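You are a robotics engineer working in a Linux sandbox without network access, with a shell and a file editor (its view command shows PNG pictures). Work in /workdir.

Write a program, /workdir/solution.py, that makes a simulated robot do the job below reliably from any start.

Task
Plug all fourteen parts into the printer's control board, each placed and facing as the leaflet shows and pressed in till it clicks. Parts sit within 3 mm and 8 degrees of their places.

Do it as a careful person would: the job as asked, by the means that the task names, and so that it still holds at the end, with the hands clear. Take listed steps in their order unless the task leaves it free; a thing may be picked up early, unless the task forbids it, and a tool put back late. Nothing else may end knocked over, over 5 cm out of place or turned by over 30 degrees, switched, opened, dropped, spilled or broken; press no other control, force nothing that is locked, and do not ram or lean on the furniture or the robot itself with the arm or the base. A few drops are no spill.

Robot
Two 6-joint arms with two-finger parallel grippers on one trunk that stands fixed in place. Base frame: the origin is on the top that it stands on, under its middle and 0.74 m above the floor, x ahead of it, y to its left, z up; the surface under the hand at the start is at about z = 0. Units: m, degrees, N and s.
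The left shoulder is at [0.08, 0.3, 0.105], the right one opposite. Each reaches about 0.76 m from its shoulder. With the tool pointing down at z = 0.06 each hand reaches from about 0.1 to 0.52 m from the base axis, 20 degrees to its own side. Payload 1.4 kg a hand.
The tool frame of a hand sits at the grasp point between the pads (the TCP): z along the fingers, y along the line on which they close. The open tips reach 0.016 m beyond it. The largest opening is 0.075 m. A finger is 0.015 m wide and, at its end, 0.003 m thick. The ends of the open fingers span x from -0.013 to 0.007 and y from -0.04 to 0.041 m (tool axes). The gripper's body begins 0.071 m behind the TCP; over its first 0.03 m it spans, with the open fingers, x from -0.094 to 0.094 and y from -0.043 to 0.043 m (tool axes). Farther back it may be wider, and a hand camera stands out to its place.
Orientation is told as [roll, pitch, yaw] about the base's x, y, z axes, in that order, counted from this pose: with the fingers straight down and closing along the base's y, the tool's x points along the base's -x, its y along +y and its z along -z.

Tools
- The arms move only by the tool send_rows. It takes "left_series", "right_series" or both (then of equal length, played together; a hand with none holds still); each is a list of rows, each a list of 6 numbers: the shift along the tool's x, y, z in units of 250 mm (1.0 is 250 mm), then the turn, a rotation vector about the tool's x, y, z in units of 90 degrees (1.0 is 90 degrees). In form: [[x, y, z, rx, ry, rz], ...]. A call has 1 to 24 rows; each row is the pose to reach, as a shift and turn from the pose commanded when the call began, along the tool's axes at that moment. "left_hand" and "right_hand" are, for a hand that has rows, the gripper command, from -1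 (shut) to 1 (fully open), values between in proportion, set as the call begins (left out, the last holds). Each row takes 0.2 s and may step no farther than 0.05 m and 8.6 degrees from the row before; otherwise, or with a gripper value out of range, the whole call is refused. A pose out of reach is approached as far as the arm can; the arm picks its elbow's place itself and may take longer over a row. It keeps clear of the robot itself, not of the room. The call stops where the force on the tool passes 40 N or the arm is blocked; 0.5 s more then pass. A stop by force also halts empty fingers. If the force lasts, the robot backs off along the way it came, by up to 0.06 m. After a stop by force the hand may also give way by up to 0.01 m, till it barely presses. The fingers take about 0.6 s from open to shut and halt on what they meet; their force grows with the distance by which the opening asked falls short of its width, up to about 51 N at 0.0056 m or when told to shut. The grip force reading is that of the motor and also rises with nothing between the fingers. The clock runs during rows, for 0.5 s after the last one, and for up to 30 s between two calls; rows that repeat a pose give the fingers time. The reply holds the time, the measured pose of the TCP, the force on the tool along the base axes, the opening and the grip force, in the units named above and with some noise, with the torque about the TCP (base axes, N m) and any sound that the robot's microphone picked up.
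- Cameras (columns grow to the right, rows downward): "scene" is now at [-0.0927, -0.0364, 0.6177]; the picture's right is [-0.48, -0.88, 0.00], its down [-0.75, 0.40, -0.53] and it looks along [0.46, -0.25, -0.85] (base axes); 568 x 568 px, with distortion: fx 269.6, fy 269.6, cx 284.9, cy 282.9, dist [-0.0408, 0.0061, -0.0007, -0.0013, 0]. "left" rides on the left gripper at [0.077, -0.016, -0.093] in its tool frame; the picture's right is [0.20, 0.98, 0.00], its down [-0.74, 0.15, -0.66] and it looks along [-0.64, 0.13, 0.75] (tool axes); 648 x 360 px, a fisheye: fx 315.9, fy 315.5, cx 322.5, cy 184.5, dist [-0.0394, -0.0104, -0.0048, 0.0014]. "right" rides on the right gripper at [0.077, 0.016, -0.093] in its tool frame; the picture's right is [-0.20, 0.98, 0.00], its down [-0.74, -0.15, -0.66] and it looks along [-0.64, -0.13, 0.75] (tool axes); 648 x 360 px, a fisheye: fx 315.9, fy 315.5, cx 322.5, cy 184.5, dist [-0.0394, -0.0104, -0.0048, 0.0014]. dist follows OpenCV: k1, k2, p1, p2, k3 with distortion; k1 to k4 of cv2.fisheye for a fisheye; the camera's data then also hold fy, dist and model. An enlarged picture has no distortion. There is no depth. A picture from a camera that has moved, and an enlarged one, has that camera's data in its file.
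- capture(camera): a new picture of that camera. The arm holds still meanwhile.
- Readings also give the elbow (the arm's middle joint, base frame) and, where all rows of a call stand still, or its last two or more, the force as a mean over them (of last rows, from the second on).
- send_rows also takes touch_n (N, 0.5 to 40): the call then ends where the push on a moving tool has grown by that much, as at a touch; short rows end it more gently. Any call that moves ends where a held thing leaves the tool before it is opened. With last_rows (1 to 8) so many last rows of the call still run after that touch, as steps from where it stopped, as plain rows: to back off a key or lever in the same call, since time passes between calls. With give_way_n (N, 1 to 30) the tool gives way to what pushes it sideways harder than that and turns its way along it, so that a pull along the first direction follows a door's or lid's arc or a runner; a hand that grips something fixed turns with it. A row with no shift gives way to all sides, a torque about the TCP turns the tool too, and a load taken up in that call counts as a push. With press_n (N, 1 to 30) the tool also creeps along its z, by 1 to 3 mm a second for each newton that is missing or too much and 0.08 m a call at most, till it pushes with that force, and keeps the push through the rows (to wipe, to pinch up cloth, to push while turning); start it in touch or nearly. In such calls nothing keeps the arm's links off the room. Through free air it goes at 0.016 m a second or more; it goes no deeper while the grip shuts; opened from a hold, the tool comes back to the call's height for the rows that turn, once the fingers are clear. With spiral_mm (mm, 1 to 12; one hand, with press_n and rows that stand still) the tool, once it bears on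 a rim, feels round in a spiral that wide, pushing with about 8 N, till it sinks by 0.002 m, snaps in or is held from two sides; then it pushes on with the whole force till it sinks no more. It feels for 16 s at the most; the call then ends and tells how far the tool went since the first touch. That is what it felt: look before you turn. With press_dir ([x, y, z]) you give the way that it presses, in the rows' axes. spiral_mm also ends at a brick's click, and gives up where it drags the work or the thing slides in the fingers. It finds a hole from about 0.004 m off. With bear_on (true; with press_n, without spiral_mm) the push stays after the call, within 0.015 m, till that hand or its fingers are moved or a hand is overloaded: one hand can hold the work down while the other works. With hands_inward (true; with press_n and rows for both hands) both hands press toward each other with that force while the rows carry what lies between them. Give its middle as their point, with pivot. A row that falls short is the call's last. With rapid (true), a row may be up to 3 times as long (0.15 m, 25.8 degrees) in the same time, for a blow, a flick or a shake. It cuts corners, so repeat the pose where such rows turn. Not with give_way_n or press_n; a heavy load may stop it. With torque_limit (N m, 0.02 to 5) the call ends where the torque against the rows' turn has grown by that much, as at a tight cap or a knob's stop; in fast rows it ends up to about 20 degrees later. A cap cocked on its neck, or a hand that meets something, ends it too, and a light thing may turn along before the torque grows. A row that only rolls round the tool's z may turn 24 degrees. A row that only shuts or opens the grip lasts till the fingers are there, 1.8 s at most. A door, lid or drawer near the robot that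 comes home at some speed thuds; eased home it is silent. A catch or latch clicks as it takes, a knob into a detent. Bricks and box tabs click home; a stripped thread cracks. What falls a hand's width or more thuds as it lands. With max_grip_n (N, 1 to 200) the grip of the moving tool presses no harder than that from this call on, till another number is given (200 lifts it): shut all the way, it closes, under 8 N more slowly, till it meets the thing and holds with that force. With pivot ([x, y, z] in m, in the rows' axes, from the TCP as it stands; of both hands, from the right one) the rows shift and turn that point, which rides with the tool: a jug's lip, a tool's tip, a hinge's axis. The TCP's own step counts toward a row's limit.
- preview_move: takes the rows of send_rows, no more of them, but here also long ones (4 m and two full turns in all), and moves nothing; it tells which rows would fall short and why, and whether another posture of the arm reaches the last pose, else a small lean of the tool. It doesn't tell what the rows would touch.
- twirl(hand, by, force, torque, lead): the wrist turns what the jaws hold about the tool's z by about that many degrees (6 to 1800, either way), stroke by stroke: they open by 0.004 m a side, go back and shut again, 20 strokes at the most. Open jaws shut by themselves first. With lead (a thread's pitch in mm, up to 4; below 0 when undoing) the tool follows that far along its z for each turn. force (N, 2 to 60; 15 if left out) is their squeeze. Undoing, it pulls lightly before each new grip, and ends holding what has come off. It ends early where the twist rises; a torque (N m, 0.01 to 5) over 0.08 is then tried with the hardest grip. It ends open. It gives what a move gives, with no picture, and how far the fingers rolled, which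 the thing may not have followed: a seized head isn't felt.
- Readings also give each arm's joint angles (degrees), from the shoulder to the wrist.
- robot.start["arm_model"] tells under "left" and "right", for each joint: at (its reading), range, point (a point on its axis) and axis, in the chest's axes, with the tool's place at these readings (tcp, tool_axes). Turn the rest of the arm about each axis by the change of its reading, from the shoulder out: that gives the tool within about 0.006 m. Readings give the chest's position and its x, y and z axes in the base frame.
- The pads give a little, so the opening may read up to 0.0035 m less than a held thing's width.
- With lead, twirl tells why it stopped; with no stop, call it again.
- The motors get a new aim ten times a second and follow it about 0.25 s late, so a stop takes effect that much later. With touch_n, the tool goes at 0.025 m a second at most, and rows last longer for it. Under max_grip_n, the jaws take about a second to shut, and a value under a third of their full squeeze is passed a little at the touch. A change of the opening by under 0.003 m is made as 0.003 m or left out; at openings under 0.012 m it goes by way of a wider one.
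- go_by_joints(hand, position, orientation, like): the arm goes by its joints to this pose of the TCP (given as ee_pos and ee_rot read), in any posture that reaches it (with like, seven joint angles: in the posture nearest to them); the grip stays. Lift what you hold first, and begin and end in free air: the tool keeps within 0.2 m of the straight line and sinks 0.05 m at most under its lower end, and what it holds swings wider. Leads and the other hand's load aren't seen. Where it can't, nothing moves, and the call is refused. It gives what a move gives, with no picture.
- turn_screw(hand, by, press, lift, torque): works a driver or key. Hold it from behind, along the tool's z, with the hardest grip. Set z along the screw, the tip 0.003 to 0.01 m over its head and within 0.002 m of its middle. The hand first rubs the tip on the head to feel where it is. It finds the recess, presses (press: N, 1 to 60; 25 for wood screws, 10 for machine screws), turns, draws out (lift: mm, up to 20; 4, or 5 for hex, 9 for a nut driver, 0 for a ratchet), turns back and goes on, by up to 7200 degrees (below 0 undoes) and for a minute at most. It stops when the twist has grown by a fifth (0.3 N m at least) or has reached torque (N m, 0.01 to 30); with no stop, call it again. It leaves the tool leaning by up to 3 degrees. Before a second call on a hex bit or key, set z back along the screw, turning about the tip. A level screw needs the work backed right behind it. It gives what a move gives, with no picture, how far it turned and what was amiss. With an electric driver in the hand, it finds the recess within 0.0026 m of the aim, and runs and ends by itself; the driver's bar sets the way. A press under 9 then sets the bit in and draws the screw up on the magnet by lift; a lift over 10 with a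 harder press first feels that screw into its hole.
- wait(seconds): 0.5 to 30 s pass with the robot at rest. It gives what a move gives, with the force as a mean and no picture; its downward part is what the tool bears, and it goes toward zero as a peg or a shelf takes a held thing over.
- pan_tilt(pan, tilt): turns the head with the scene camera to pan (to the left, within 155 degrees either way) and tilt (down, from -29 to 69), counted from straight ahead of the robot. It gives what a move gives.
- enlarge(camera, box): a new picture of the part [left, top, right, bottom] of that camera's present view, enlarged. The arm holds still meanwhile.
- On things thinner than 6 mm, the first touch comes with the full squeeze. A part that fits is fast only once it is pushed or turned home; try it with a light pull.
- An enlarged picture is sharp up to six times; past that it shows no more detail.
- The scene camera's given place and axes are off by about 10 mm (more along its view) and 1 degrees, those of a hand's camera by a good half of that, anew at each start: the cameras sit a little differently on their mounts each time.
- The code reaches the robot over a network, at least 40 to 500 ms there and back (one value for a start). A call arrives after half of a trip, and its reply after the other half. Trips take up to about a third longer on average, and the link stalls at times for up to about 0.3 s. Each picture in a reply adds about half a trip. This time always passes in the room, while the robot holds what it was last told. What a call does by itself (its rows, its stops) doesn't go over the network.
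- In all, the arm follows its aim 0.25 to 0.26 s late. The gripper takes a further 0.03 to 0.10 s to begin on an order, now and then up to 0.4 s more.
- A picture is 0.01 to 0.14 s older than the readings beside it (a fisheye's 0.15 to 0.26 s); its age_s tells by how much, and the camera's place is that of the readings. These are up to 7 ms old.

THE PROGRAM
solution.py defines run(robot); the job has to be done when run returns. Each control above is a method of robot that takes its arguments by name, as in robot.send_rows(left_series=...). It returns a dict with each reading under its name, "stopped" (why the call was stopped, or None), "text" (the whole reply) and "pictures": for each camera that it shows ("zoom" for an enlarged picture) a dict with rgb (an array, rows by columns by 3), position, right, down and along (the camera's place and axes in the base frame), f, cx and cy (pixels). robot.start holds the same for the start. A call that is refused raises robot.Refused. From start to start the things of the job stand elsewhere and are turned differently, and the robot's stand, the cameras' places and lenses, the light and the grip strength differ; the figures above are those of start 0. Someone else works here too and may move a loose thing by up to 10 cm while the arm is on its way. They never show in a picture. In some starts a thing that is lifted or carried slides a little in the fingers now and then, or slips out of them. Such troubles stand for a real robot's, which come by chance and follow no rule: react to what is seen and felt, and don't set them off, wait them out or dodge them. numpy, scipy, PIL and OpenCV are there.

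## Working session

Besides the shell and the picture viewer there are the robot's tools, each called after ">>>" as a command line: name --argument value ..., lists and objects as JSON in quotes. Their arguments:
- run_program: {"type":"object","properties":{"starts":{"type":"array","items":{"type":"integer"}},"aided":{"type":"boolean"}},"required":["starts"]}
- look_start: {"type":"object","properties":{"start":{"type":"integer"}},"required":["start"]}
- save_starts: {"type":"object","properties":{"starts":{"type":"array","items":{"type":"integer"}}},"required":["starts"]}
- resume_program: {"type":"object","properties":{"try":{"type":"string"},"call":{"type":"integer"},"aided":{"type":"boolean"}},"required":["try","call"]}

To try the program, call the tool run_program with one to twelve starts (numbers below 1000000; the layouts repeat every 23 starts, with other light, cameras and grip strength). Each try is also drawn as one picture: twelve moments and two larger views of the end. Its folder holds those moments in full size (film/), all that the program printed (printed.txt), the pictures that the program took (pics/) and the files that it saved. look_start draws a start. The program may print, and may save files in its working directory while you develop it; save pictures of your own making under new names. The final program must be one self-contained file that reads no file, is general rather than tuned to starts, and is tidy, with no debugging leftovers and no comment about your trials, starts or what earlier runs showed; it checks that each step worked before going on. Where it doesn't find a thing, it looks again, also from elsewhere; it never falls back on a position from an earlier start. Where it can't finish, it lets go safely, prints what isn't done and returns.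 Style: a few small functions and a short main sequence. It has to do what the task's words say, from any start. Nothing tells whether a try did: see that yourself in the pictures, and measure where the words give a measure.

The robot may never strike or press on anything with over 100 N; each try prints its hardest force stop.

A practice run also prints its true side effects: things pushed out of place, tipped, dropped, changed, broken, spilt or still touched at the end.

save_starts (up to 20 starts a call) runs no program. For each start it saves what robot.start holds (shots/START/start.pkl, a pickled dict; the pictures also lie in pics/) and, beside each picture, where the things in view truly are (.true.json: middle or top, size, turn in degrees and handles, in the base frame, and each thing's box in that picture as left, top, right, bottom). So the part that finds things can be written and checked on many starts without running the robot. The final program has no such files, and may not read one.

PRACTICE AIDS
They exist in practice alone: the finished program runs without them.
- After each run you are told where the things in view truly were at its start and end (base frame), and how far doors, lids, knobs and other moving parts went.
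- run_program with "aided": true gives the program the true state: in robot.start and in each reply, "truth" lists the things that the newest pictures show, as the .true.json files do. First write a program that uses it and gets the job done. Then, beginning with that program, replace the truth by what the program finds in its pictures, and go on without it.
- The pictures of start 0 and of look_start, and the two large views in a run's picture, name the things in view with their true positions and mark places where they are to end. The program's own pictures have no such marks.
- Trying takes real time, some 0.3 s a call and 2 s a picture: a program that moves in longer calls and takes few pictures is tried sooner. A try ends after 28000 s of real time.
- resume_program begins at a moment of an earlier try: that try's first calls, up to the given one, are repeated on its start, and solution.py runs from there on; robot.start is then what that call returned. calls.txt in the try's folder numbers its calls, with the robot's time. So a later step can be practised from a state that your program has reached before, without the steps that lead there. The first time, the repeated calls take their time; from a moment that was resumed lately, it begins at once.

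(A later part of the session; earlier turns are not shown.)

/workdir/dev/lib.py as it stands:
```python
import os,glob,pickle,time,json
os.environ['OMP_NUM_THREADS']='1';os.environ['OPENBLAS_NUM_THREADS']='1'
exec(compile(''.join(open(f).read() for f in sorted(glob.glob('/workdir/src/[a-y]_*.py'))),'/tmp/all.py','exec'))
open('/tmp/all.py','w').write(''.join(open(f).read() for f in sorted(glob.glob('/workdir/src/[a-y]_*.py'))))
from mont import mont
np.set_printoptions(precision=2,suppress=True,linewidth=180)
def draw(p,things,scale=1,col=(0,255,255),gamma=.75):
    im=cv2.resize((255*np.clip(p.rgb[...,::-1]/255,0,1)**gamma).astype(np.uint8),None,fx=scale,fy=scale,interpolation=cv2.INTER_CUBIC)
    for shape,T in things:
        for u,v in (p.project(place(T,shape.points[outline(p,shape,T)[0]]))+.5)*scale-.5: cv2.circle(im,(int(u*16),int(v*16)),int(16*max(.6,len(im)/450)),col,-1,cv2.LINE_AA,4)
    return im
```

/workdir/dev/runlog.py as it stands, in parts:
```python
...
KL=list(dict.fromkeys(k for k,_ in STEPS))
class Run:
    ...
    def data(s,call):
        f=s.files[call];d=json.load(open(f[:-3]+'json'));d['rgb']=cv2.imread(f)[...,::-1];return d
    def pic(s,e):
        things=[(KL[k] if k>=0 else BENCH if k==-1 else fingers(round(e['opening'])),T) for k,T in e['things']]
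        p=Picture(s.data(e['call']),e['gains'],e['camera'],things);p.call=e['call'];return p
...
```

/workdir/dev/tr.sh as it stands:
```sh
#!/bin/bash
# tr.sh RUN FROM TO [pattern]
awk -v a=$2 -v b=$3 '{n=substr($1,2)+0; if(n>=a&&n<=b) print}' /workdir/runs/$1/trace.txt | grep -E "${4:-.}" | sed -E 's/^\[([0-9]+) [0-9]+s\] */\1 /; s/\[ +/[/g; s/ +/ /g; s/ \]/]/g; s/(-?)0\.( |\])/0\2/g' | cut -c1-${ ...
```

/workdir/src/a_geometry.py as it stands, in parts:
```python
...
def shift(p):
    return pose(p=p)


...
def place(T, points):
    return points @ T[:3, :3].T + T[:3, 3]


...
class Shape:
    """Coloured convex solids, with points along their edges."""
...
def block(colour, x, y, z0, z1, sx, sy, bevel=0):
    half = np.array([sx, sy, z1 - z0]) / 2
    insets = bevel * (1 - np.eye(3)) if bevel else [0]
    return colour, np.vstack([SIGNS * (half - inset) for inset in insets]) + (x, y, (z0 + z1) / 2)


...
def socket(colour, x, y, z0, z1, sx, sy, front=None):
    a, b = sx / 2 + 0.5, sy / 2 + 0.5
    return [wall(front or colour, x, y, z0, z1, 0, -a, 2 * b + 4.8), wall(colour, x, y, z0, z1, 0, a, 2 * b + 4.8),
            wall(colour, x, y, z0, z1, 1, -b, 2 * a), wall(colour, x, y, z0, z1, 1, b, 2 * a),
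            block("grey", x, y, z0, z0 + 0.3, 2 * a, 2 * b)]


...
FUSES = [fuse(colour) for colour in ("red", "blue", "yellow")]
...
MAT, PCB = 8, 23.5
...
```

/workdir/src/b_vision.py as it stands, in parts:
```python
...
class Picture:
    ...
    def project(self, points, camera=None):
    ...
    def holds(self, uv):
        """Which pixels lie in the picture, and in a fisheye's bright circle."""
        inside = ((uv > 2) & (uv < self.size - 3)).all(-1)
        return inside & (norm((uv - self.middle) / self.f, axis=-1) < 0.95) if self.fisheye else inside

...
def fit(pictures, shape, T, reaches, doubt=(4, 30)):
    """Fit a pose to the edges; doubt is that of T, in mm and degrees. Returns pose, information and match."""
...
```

```bash
cd /workdir && F='s/ F \[.*//; s/ shift \[[^]]*\]//; s/plan .s right //; s/odds //; s/ moved \[[^]]*\]//; s/ turned [0-9]*//; s/width [0-9.]* open [0-9.]* //; s/(red|blue|yellow) fuse //'; W=190 dev/tr.sh 016_start2 500 565 'look|plan|hand|HITCH|fingers' | sed -E "$F"; echo;  W=190 dev/tr.sh 016_start4 675 735 'look|plan|hand|HITCH|fingers'| sed -E "$F" | head -20; echo; W=190 dev/tr.sh 016_start4 835 930 'look|plan|hand|HITCH|fingers|press'| sed -E "$F" | head -28; grep -h "look board fan" runs/016*/trace.txt | cut -c1-100 | head -5
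```

```text
502 look heater relay 1738 per 2.7 at [42.6 -82.9 42.] up [-0.16, 0.01, 0.99] above 2.4
507 look 618 per 2.2 at [163. 203. 10.4] up [-0.01, 1.0, -0.01] above -0.4
507 LAY x lean 5 5 pad [0 3.7 12.8] to [-40.3 171.8 10.8] q [26. 53. -40 73. -1. 1.]
512 fingers 0 -> 17.7 miss [2.1 0.3 3.2]
518 fingers 33 -> 32.8 miss [0.1 -0.7 4.4]
523 look 654 per 2.3 at [-44.8 181.5 10.9] up [0.0, 1.0, 0.01] above 0.2
523 UP x lean 39 45 pad [0 4.6 13.3] to [14.7 260 9.9] q [67. 33. 13. 72. -31. -48.]
528 fingers 0 -> 17.9 miss [0 -1.5 4.8]
532 HITCH the part isn't held as it should be
532 in hand [0 0 0 0 0 0] -308 per -1.1
537 fingers 33 -> 32.8 miss [-0.1 -1.9 4.9]
543 look 639 per 2.2 at [-44.2 179.8 10.8] up [0.0, 1.0, 0.02] above 0.1
543 UP x lean 39 45 pad [0 5.4 13.9] to [14.7 260 9.9] q [67. 33. 13. 72. -31. -48.]
548 fingers 0 -> 17.7 miss [-0.5 -0.5 3.2]
552 in hand [0.4 1.1 1.7 -0.5 -1.8 0.6] 97 per 0.3
562 HITCH the part isn't held as it should be
562 in hand [0 0 0 0 0 0] -117 per -0.4

676 look heater relay 1666 per 2.8 at [38.9 -81.9 39.] up [-0.01, 0.01, 1.0] above -2.0
680 look 615 per 2.1 at [43. 190 12.4] up [-0.0, 1.0, 0.02] above 1.8
680 LAY x lean 4 5 pad [0 6. 10] to [-60.3 -211.8 10.8] q [41. 26. 5. 59. -3. -47.]
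685 fingers 0 -> 0.0 miss [0.3 -0.6 2.9]
686 fingers 36 -> 36.0 miss [0.3 -0.6 2.9]
687 HITCH the fingers didn't get the part
692 look 646 per 2.2 at [43.8 190 11.3] up [0.01, 1.0, -0.02] above 0.3
692 LAY z lean 1 0 pad [0 7. 12.6] to [-35.5 140 10.8] q [31. 28. 2. 60 0 33.]
697 fingers 0 -> 17.8 miss [-0.2 -0.4 -2.1]
698 fingers 35 -> 34.8 miss [-0.2 -0.4 -2.1]
699 HITCH the fingers didn't get the part
703 look 663 per 2.3 at [44.1 192.7 8.8] up [-0.02, 1.0, 0.04] above -1.9
703 LAY z lean 2 0 pad [3. 7. 12.6] to [-35.5 140 10.8] q [30 25. 7. 55. 1. 33.]
707 fingers 0 -> 17.8 miss [0.1 1.5 -0.1]
708 fingers 35 -> 34.8 miss [0.1 1.5 -0.1]
709 HITCH the fingers didn't get the part
713 look 616 per 2.1 at [44.2 195.8 11.9] up [-0.01, 1.0, 0.02] above 1.2
713 LAY x lean 1 0 pad [0 7. 12.4] to [-35.9 197.6 10.8] q [40 24. 6. 56. 1. -47.]
718 fingers 0 -> 0.0 miss [0.6 0.7 2.1]
719 fingers 36 -> 36.0 miss [0.6 0.7 2.1]

835 fingers 0 -> 17.8 miss [-0.1 -0.2 1.8]
841 fingers 33 -> 32.8 miss [-0.4 -0.5 2.7]
846 look 621 per 2.2 at [-26.2 239. 12.4] up [0.0, -1.0, 0.02] above 1.8
846 LAY x lean 1 0 pad [0 -3. 12.4] to [-20.3 231.8 10.8] q [55. 17. 17. 53. 1. -62.]
851 fingers 0 -> 17.8 miss [0.1 -0.5 -0.4]
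857 fingers 33 -> 32.8 miss [-1.3 -2.8 2.]
862 look 623 per 2.2 at [-28.4 237.4 12.8] up [0.01, -1.0, 0.01] above 2.1
862 LAY x lean 1 0 pad [0 -3. 12.4] to [-20.3 231.8 10.8] q [55. 17. 18. 53. 1. -62.]
866 fingers 0 -> 17.8 miss [0.1 -1.2 1.1]
872 fingers 33 -> 32.8 miss [-1. -0.9 3.7]
877 look 659 per 2.3 at [-26.9 239. 11.] up [0.0, -1.0, 0.02] above 0.4
877 LAY x lean 1 0 pad [0 -3. 12.4] to [-58.3 226.7 10.8] q [40 12. 25. 51. 1. 102.]
882 fingers 0 -> 18.0 miss [0.1 -0.8 1.7]
887 fingers 33 -> 33.0 miss [-1.1 -0.1 1.4]
892 look 677 per 2.3 at [-67.2 216.9 11.1] up [0.02, -1.0, -0.0] above 0.2
892 LAY x lean 5 5 pad [0 -3.3 12.2] to [-58.3 226.7 10.8] q [50 19. 17. 58. 2. 6.]
897 fingers 0 -> 17.8 miss [-2. -1.3 2.2]
903 fingers 33 -> 32.8 miss [-0.5 -1.1 2.1]
908 look 664 per 2.3 at [-63.9 219.9 10.7] up [0.0, -1.0, 0.0] above -0.1
908 LAY x lean 5 5 pad [0 -3. 9.7] to [-58.3 226.7 10.8] q [50 11. 25. 47. 0 7.]
913 fingers 0 -> 17.8 miss [0 -0.4 2.3]
919 fingers 33 -> 32.8 miss [-0.8 -1.5 2.]
924 look 636 per 2.2 at [-65.4 217.6 12.7] up [-0.03, -1.0, -0.04] above 1.4
924 LAY x lean 3 5 pad [0 -3.3 12.2] to [-58.3 226.7 10.8] q [51. 17. 18. 56. -1. 9.]
928 fingers 0 -> 17.8 miss [-1. 0.1 0.4]
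[1496 4781s] look board fan odds 771 per 0.5 at [   9.8 -255.4   21.9] moved [-0.2 -0.4  1.8] up [0.
[2344 7538s] look board fan odds 700 per 0.5 at [  11.1 -255.2   22. ] moved [-1.2 -0.1 -0.9] up [0.
[2363 7589s] look board fan odds 796 per 0.5 at [  10.8 -256.1   21.4] moved [-1.3 -4.3  3.5] up [-0
[2373 7619s] look board fan odds -645 per -0.8 at [94.8 74.  29.4] moved [ 1.7 -0.1 -4.4] up [-0.2, 
[1276 4386s] look board fan odds 598 per 0.4 at [   9.6 -258.    18.5] moved [-0.4 -3.  -1.6] up [0.
```

```bash
cd /workdir && cat dev/mont.py | head -20; cd runs; python3 ../dev/mont.py /tmp/m.png 4 380 016_start2/v0532_hand.jpg 016_start2/v0552_hand.jpg 016_start2/v0562_hand.jpg 016_start5/v0478_hand.jpg 016_start4/v1479_hand.jpg 016_start4/v2084_hand.jpg 016_start2/v1496_look.jpg 016_start4/v1276_look.jpg
```

```text
import sys,cv2,numpy as np
def mont(ims,cols,out,size=None):
    ims=[cv2.imread(i) if isinstance(i,str) else i for i in ims]
    if size: ims=[cv2.resize(i,(size,int(round(size*i.shape[0]/i.shape[1]))),interpolation=cv2.INTER_AREA if i.shape[1]>size else cv2.INTER_CUBIC) for i in ims]
    h=max(i.shape[0] for i in ims);w=max(i.shape[1] for i in ims)
    rows=(len(ims)+cols-1)//cols
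    M=np.zeros((rows*h,cols*w,3),np.uint8)
    for k,i in enumerate(ims):
        M[k//cols*h:k//cols*h+i.shape[0],k%cols*w:k%cols*w+i.shape[1]]=i
    cv2.imwrite(out,M)
if __name__=='__main__':
    mont(sys.argv[4:],int(sys.argv[2]),sys.argv[1],int(sys.argv[3]) or None)
```

View /tmp/m.png

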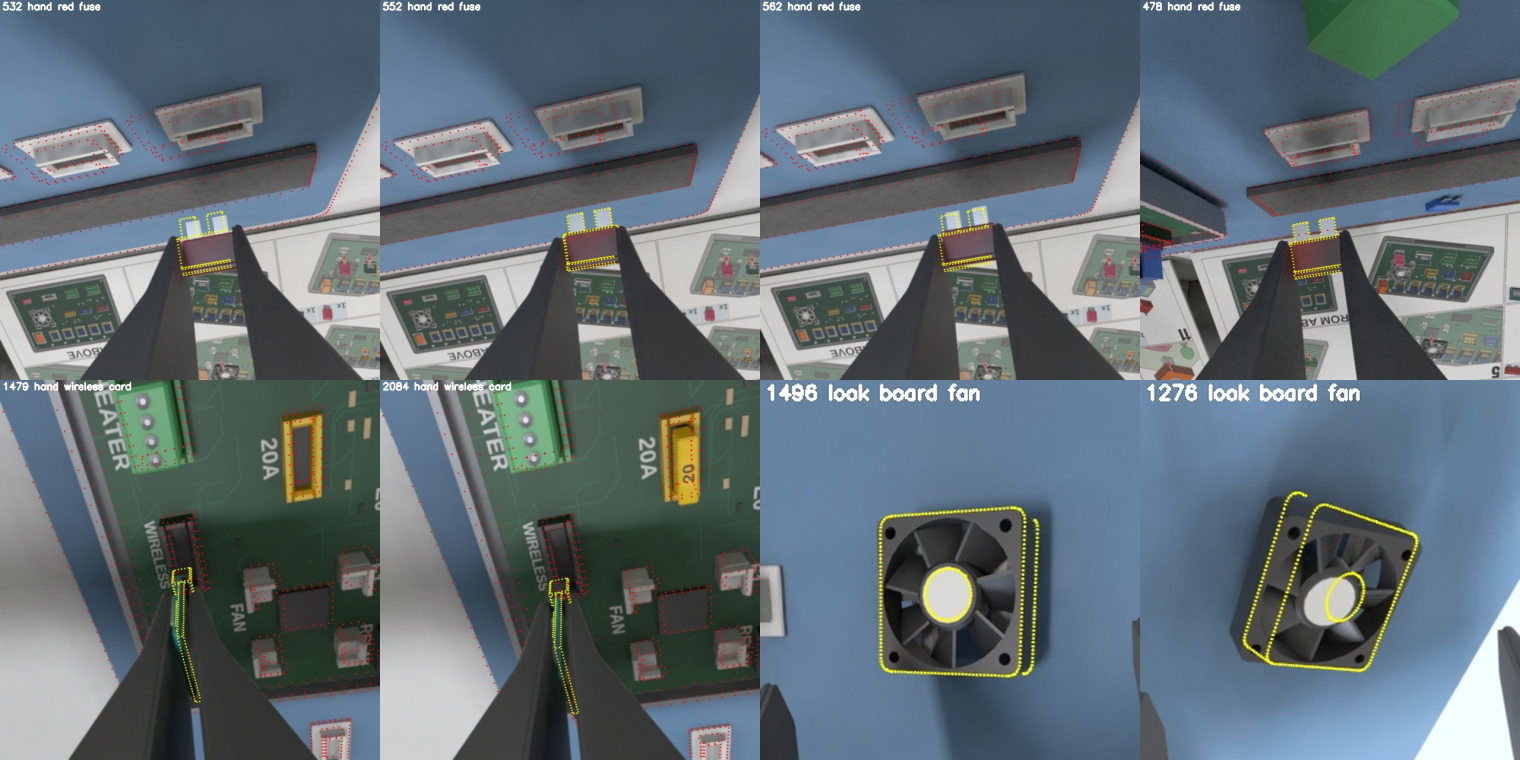

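```bash
cd /workdir/dev && cat > w5.py <<'EOF'
from runlog import *
H1=Shape(socket("white",0,0,9.6,17,5.6,19.4)+[block("white",0,0,MAT,9.6,21.4,35.2)],1)
for n in ('016_start2','016_start4','016_start5'):
  r=Run(n);res={0:[],1:[],2:[]}
  es=[e for e in r.log if e['what']=='look' and KL[e['kind']] in FUSES and abs(e['T'][0,3]-15)<3 and e['T'][2,2]>.9 and e['T'][1,3]>150]
  print(n,'fuses in holders',[place(e['T'],KL[e['kind']].centre).round(1).tolist() for e in es][:6])
  for c,f in list(r.files.items())[:14]:
    d=r.data(c)
    if d.get('model')!='fisheye': continue
  for e in [e for e in r.log if e['what']=='gather' and len(e['pictures'])==3][:1]:
    p=r.pic(e['pictures'][2]);p.things=[]
    out=[]
    for y in (170,217,265):
        T,A,m=fit([p],H1,shift((15,y,0)),(6,4,3,2,1),(6,6,.1,.1,.1,.1));out.append((T[:2,3].round(1).tolist(),round(m,2)))
    print('  head',out)
  for e in [e for e in r.log if e['what']=='hand' and 'goal' in e and e['goal'][1,3]>150][:40:3]:
    p=r.pic(e['pictures'][0]);p.things=p.things[1:2];out=[]
    for y in (170,218,268):
        if p.holds(p.project(np.array([15,y,12.]))):
            T,A,m=fit([p],H1,shift((15,y,0)),(4,3,2,1,.6),(6,6,.1,.1,.1,.1));out.append((T[:2,3].round(1).tolist(),round(m,2)))
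    print('  ',p.call,out)
EOF
python3 w5.py 2>&1 | sed 's/np.float64//g' | cut -c1-200
```

```text
016_start2 fuses in holders [[14.7, 170.3, 20.1], [14.4, 169.9, 19.8], [14.2, 170.0, 20.9], [16.2, 171.0, 19.1], [16.4, 170.6, 19.6]]
  head [([15.3, 169.9], np.float32(0.75)), ([15.3, 219.8], np.float32(0.81)), ([15.3, 269.8], np.float32(0.74))]
   532 [([14.9, 219.3], np.float32(0.27)), ([13.5, 269.8], np.float32(0.24))]
   582 [([14.0, 220.0], np.float32(0.23)), ([14.3, 270.7], np.float32(0.3))]
   641 [([14.9, 219.4], np.float32(0.23)), ([15.2, 270.0], np.float32(0.29))]
   701 [([14.9, 218.8], np.float32(0.23)), ([15.4, 269.5], np.float32(0.28))]
   761 [([14.7, 219.6], np.float32(0.24)), ([14.9, 270.2], np.float32(0.28))]
   856 [([15.0, 219.0], np.float32(0.24)), ([15.2, 269.6], np.float32(0.29))]
   903 [([15.4, 168.8], np.float32(0.29)), ([16.0, 219.7], np.float32(0.33)), ([15.8, 270.5], np.float32(0.2))]
   952 [([16.4, 219.7], np.float32(0.27)), ([15.1, 270.2], np.float32(0.27))]
   1009 [([15.6, 219.3], np.float32(0.24)), ([15.8, 269.9], np.float32(0.29))]
   1049 [([15.4, 219.6], np.float32(0.22)), ([15.8, 270.1], np.float32(0.28))]
   1097 [([15.7, 219.2], np.float32(0.24)), ([15.9, 269.8], np.float32(0.29))]
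   1155 [([15.0, 219.9], np.float32(0.24)), ([15.5, 270.5], np.float32(0.28))]
   1193 [([15.6, 219.6], np.float32(0.24)), ([15.9, 270.3], np.float32(0.3))]
   1304 [([15.7, 219.8], np.float32(0.24)), ([15.9, 270.4], np.float32(0.3))]
016_start4 fuses in holders [[14.4, 170.8, 20.8], [14.9, 169.9, 20.4]]
  head [([15.5, 169.9], np.float32(0.56)), ([15.4, 219.8], np.float32(0.81)), ([15.5, 269.7], np.float32(0.81))]
   1888 [([15.0, 168.4], np.float32(0.28)), ([14.6, 218.0], np.float32(0.21))]
   1982 [([15.1, 170.1], np.float32(0.33)), ([14.9, 219.9], np.float32(0.33))]
016_start5 fuses in holders [[14.8, 170.2, 20.6], [17.9, 170.4, 20.0], [16.9, 170.7, 20.8]]
  head [([15.2, 169.7], np.float32(0.73)), ([15.1, 219.6], np.float32(0.77)), ([15.1, 269.5], np.float32(0.79))]
   478 [([16.0, 170.2], np.float32(0.35)), ([15.9, 219.8], np.float32(0.28))]
   681 [([15.6, 169.7], np.float32(0.39)), ([15.5, 219.4], np.float32(0.3))]
```

```bash
cd /workdir/dev && cat > st1.py <<'EOF'
import re,sys,numpy as np
np.set_printoptions(precision=1,suppress=True,linewidth=170)
nums=lambda s:[float(x) for x in re.findall(r'-?\d+\.?\d*',s)]
for run in sys.argv[1:]:
    G={};ab=0
    for l in open(f'/workdir/runs/{run}/trace.txt'):
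        if '=====' in l: kind='fuse' if 'fuse' in l else 'big'
        if ' look ' in l and 'above' in l:
            ab=nums(l.split('above')[1])[0];up=nums(l.split(' up ')[1])[:3]
            if max(map(abs,up))>.995 and up[2]<.5: G.setdefault('above',[]).append([0,0,ab])
        if ' plan ' in l: w=l.split();typ=w[5];lean=int(w[8]),int(w[9]);first=True
        if 'fingers' in l and 'miss [' in l and first is not None:
            m=nums(l.split('miss')[1])[:3]
            if ' fingers 0 ' in l: G.setdefault(f'{kind} pick {typ} {"lean" if lean[0]>25 else "vert"}',[]).append(m);first=False
            elif first is False and typ!='PLUG': G.setdefault(f'{kind} put {typ} {"lean" if lean[1]>25 else "vert"}',[]).append(m);first=None
    print(run)
    for k in sorted(G):
        a=np.array(G[k])
        if len(a)>2: print('  %-20s n=%2d xy rms %.1f  z'%(k,len(a),np.sqrt((a[:,:2]**2).sum(1).mean())),np.percentile(a[:,2],[0,25,50,75,100]))
EOF
python3 st1.py 016_start2 016_start4 016_start5
```

```text
016_start2
  above                n=65 xy rms 0.0  z [-2.4  0.   0.5  1.   2.5]
  big pick LAY vert    n= 6 xy rms 0.6  z [-0.6  0.2  0.7  1.1  1.4]
  big pick PLUG vert   n=11 xy rms 0.9  z [-1.  -0.3  0.2  0.2  0.7]
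  big pick UP lean     n=10 xy rms 1.4  z [-2.2 -0.3  1.4  1.6  4.2]
  big put LAY vert     n= 6 xy rms 1.1  z [0.  0.2 0.6 0.9 3.2]
  big put UP lean      n=10 xy rms 1.6  z [-1.3  2.7  3.7  6.8  9.6]
  fuse pick LAY lean   n= 3 xy rms 2.1  z [2.3 3.  3.7 4.1 4.5]
  fuse pick LAY vert   n= 8 xy rms 1.4  z [0.4 0.9 1.9 2.3 3.4]
  fuse pick PLUG vert  n= 6 xy rms 1.3  z [-1.  -0.2 -0.1  0.2  0.2]
  fuse pick UP lean    n=39 xy rms 1.3  z [1.7 2.2 3.  3.8 5.6]
  fuse pick UP vert    n= 3 xy rms 1.1  z [0.3 1.5 2.7 2.8 2.8]
  fuse put LAY lean    n= 3 xy rms 1.7  z [1.9 2.1 2.3 3.4 4.5]
  fuse put LAY vert    n= 8 xy rms 1.5  z [1.  1.8 2.8 3.9 4.4]
  fuse put UP lean     n=42 xy rms 1.3  z [0.3 1.8 2.7 3.9 6. ]
016_start4
  above                n=75 xy rms 0.0  z [-2.2 -0.2  0.2  0.7  2.9]
  big pick LAY vert    n= 6 xy rms 1.7  z [0.  1.4 1.6 1.8 2.4]
  big pick PLUG vert   n=40 xy rms 1.2  z [-1.5 -0.2  0.6  0.9  2. ]
  big pick UP lean     n= 9 xy rms 1.6  z [0.8 1.6 1.7 2.7 3.4]
  big put LAY vert     n= 6 xy rms 2.6  z [1.4 1.5 2.  2.9 7.4]
  big put UP lean      n= 9 xy rms 2.4  z [0.7 1.9 2.9 6.7 8.9]
  fuse pick LAY vert   n=51 xy rms 1.2  z [-2.1  0.4  1.2  1.8  4. ]
  fuse pick UP lean    n= 3 xy rms 1.2  z [2.8 3.  3.1 3.2 3.3]
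  fuse put LAY vert    n=51 xy rms 1.5  z [-2.1  1.   1.9  2.3  4. ]
  fuse put UP lean     n= 3 xy rms 1.9  z [3.1 3.5 4.  4.5 5.1]
016_start5
  above                n=26 xy rms 0.0  z [-1.6 -0.8  0.2  1.   2.2]
  big pick LAY vert    n= 8 xy rms 1.3  z [-0.5  0.3  0.5  1.1  2.2]
  big pick PLUG vert   n=16 xy rms 1.1  z [-1.5 -1.1 -0.2  0.6  3.8]
  big pick UP lean     n= 9 xy rms 1.7  z [-0.6  1.3  1.5  3.1  5.3]
  big put LAY vert     n= 8 xy rms 1.3  z [-0.3  1.3  1.6  1.6  1.9]
  big put UP lean      n= 9 xy rms 2.6  z [0.9 3.5 5.3 7.  8. ]
  fuse pick LAY vert   n= 4 xy rms 1.2  z [-0.4  0.8  1.5  2.8  5.4]
  fuse pick PLUG vert  n= 3 xy rms 1.8  z [-0.7 -0.6 -0.4  0.3  1. ]
  fuse pick UP lean    n= 4 xy rms 1.5  z [3.2 3.9 4.7 5.3 5.4]
  fuse put LAY vert    n= 4 xy rms 1.5  z [0.8 2.6 3.7 4.5 5.4]
  fuse put UP lean     n= 4 xy rms 1.2  z [2.2 3.9 5.4 6.5 6.8]
```

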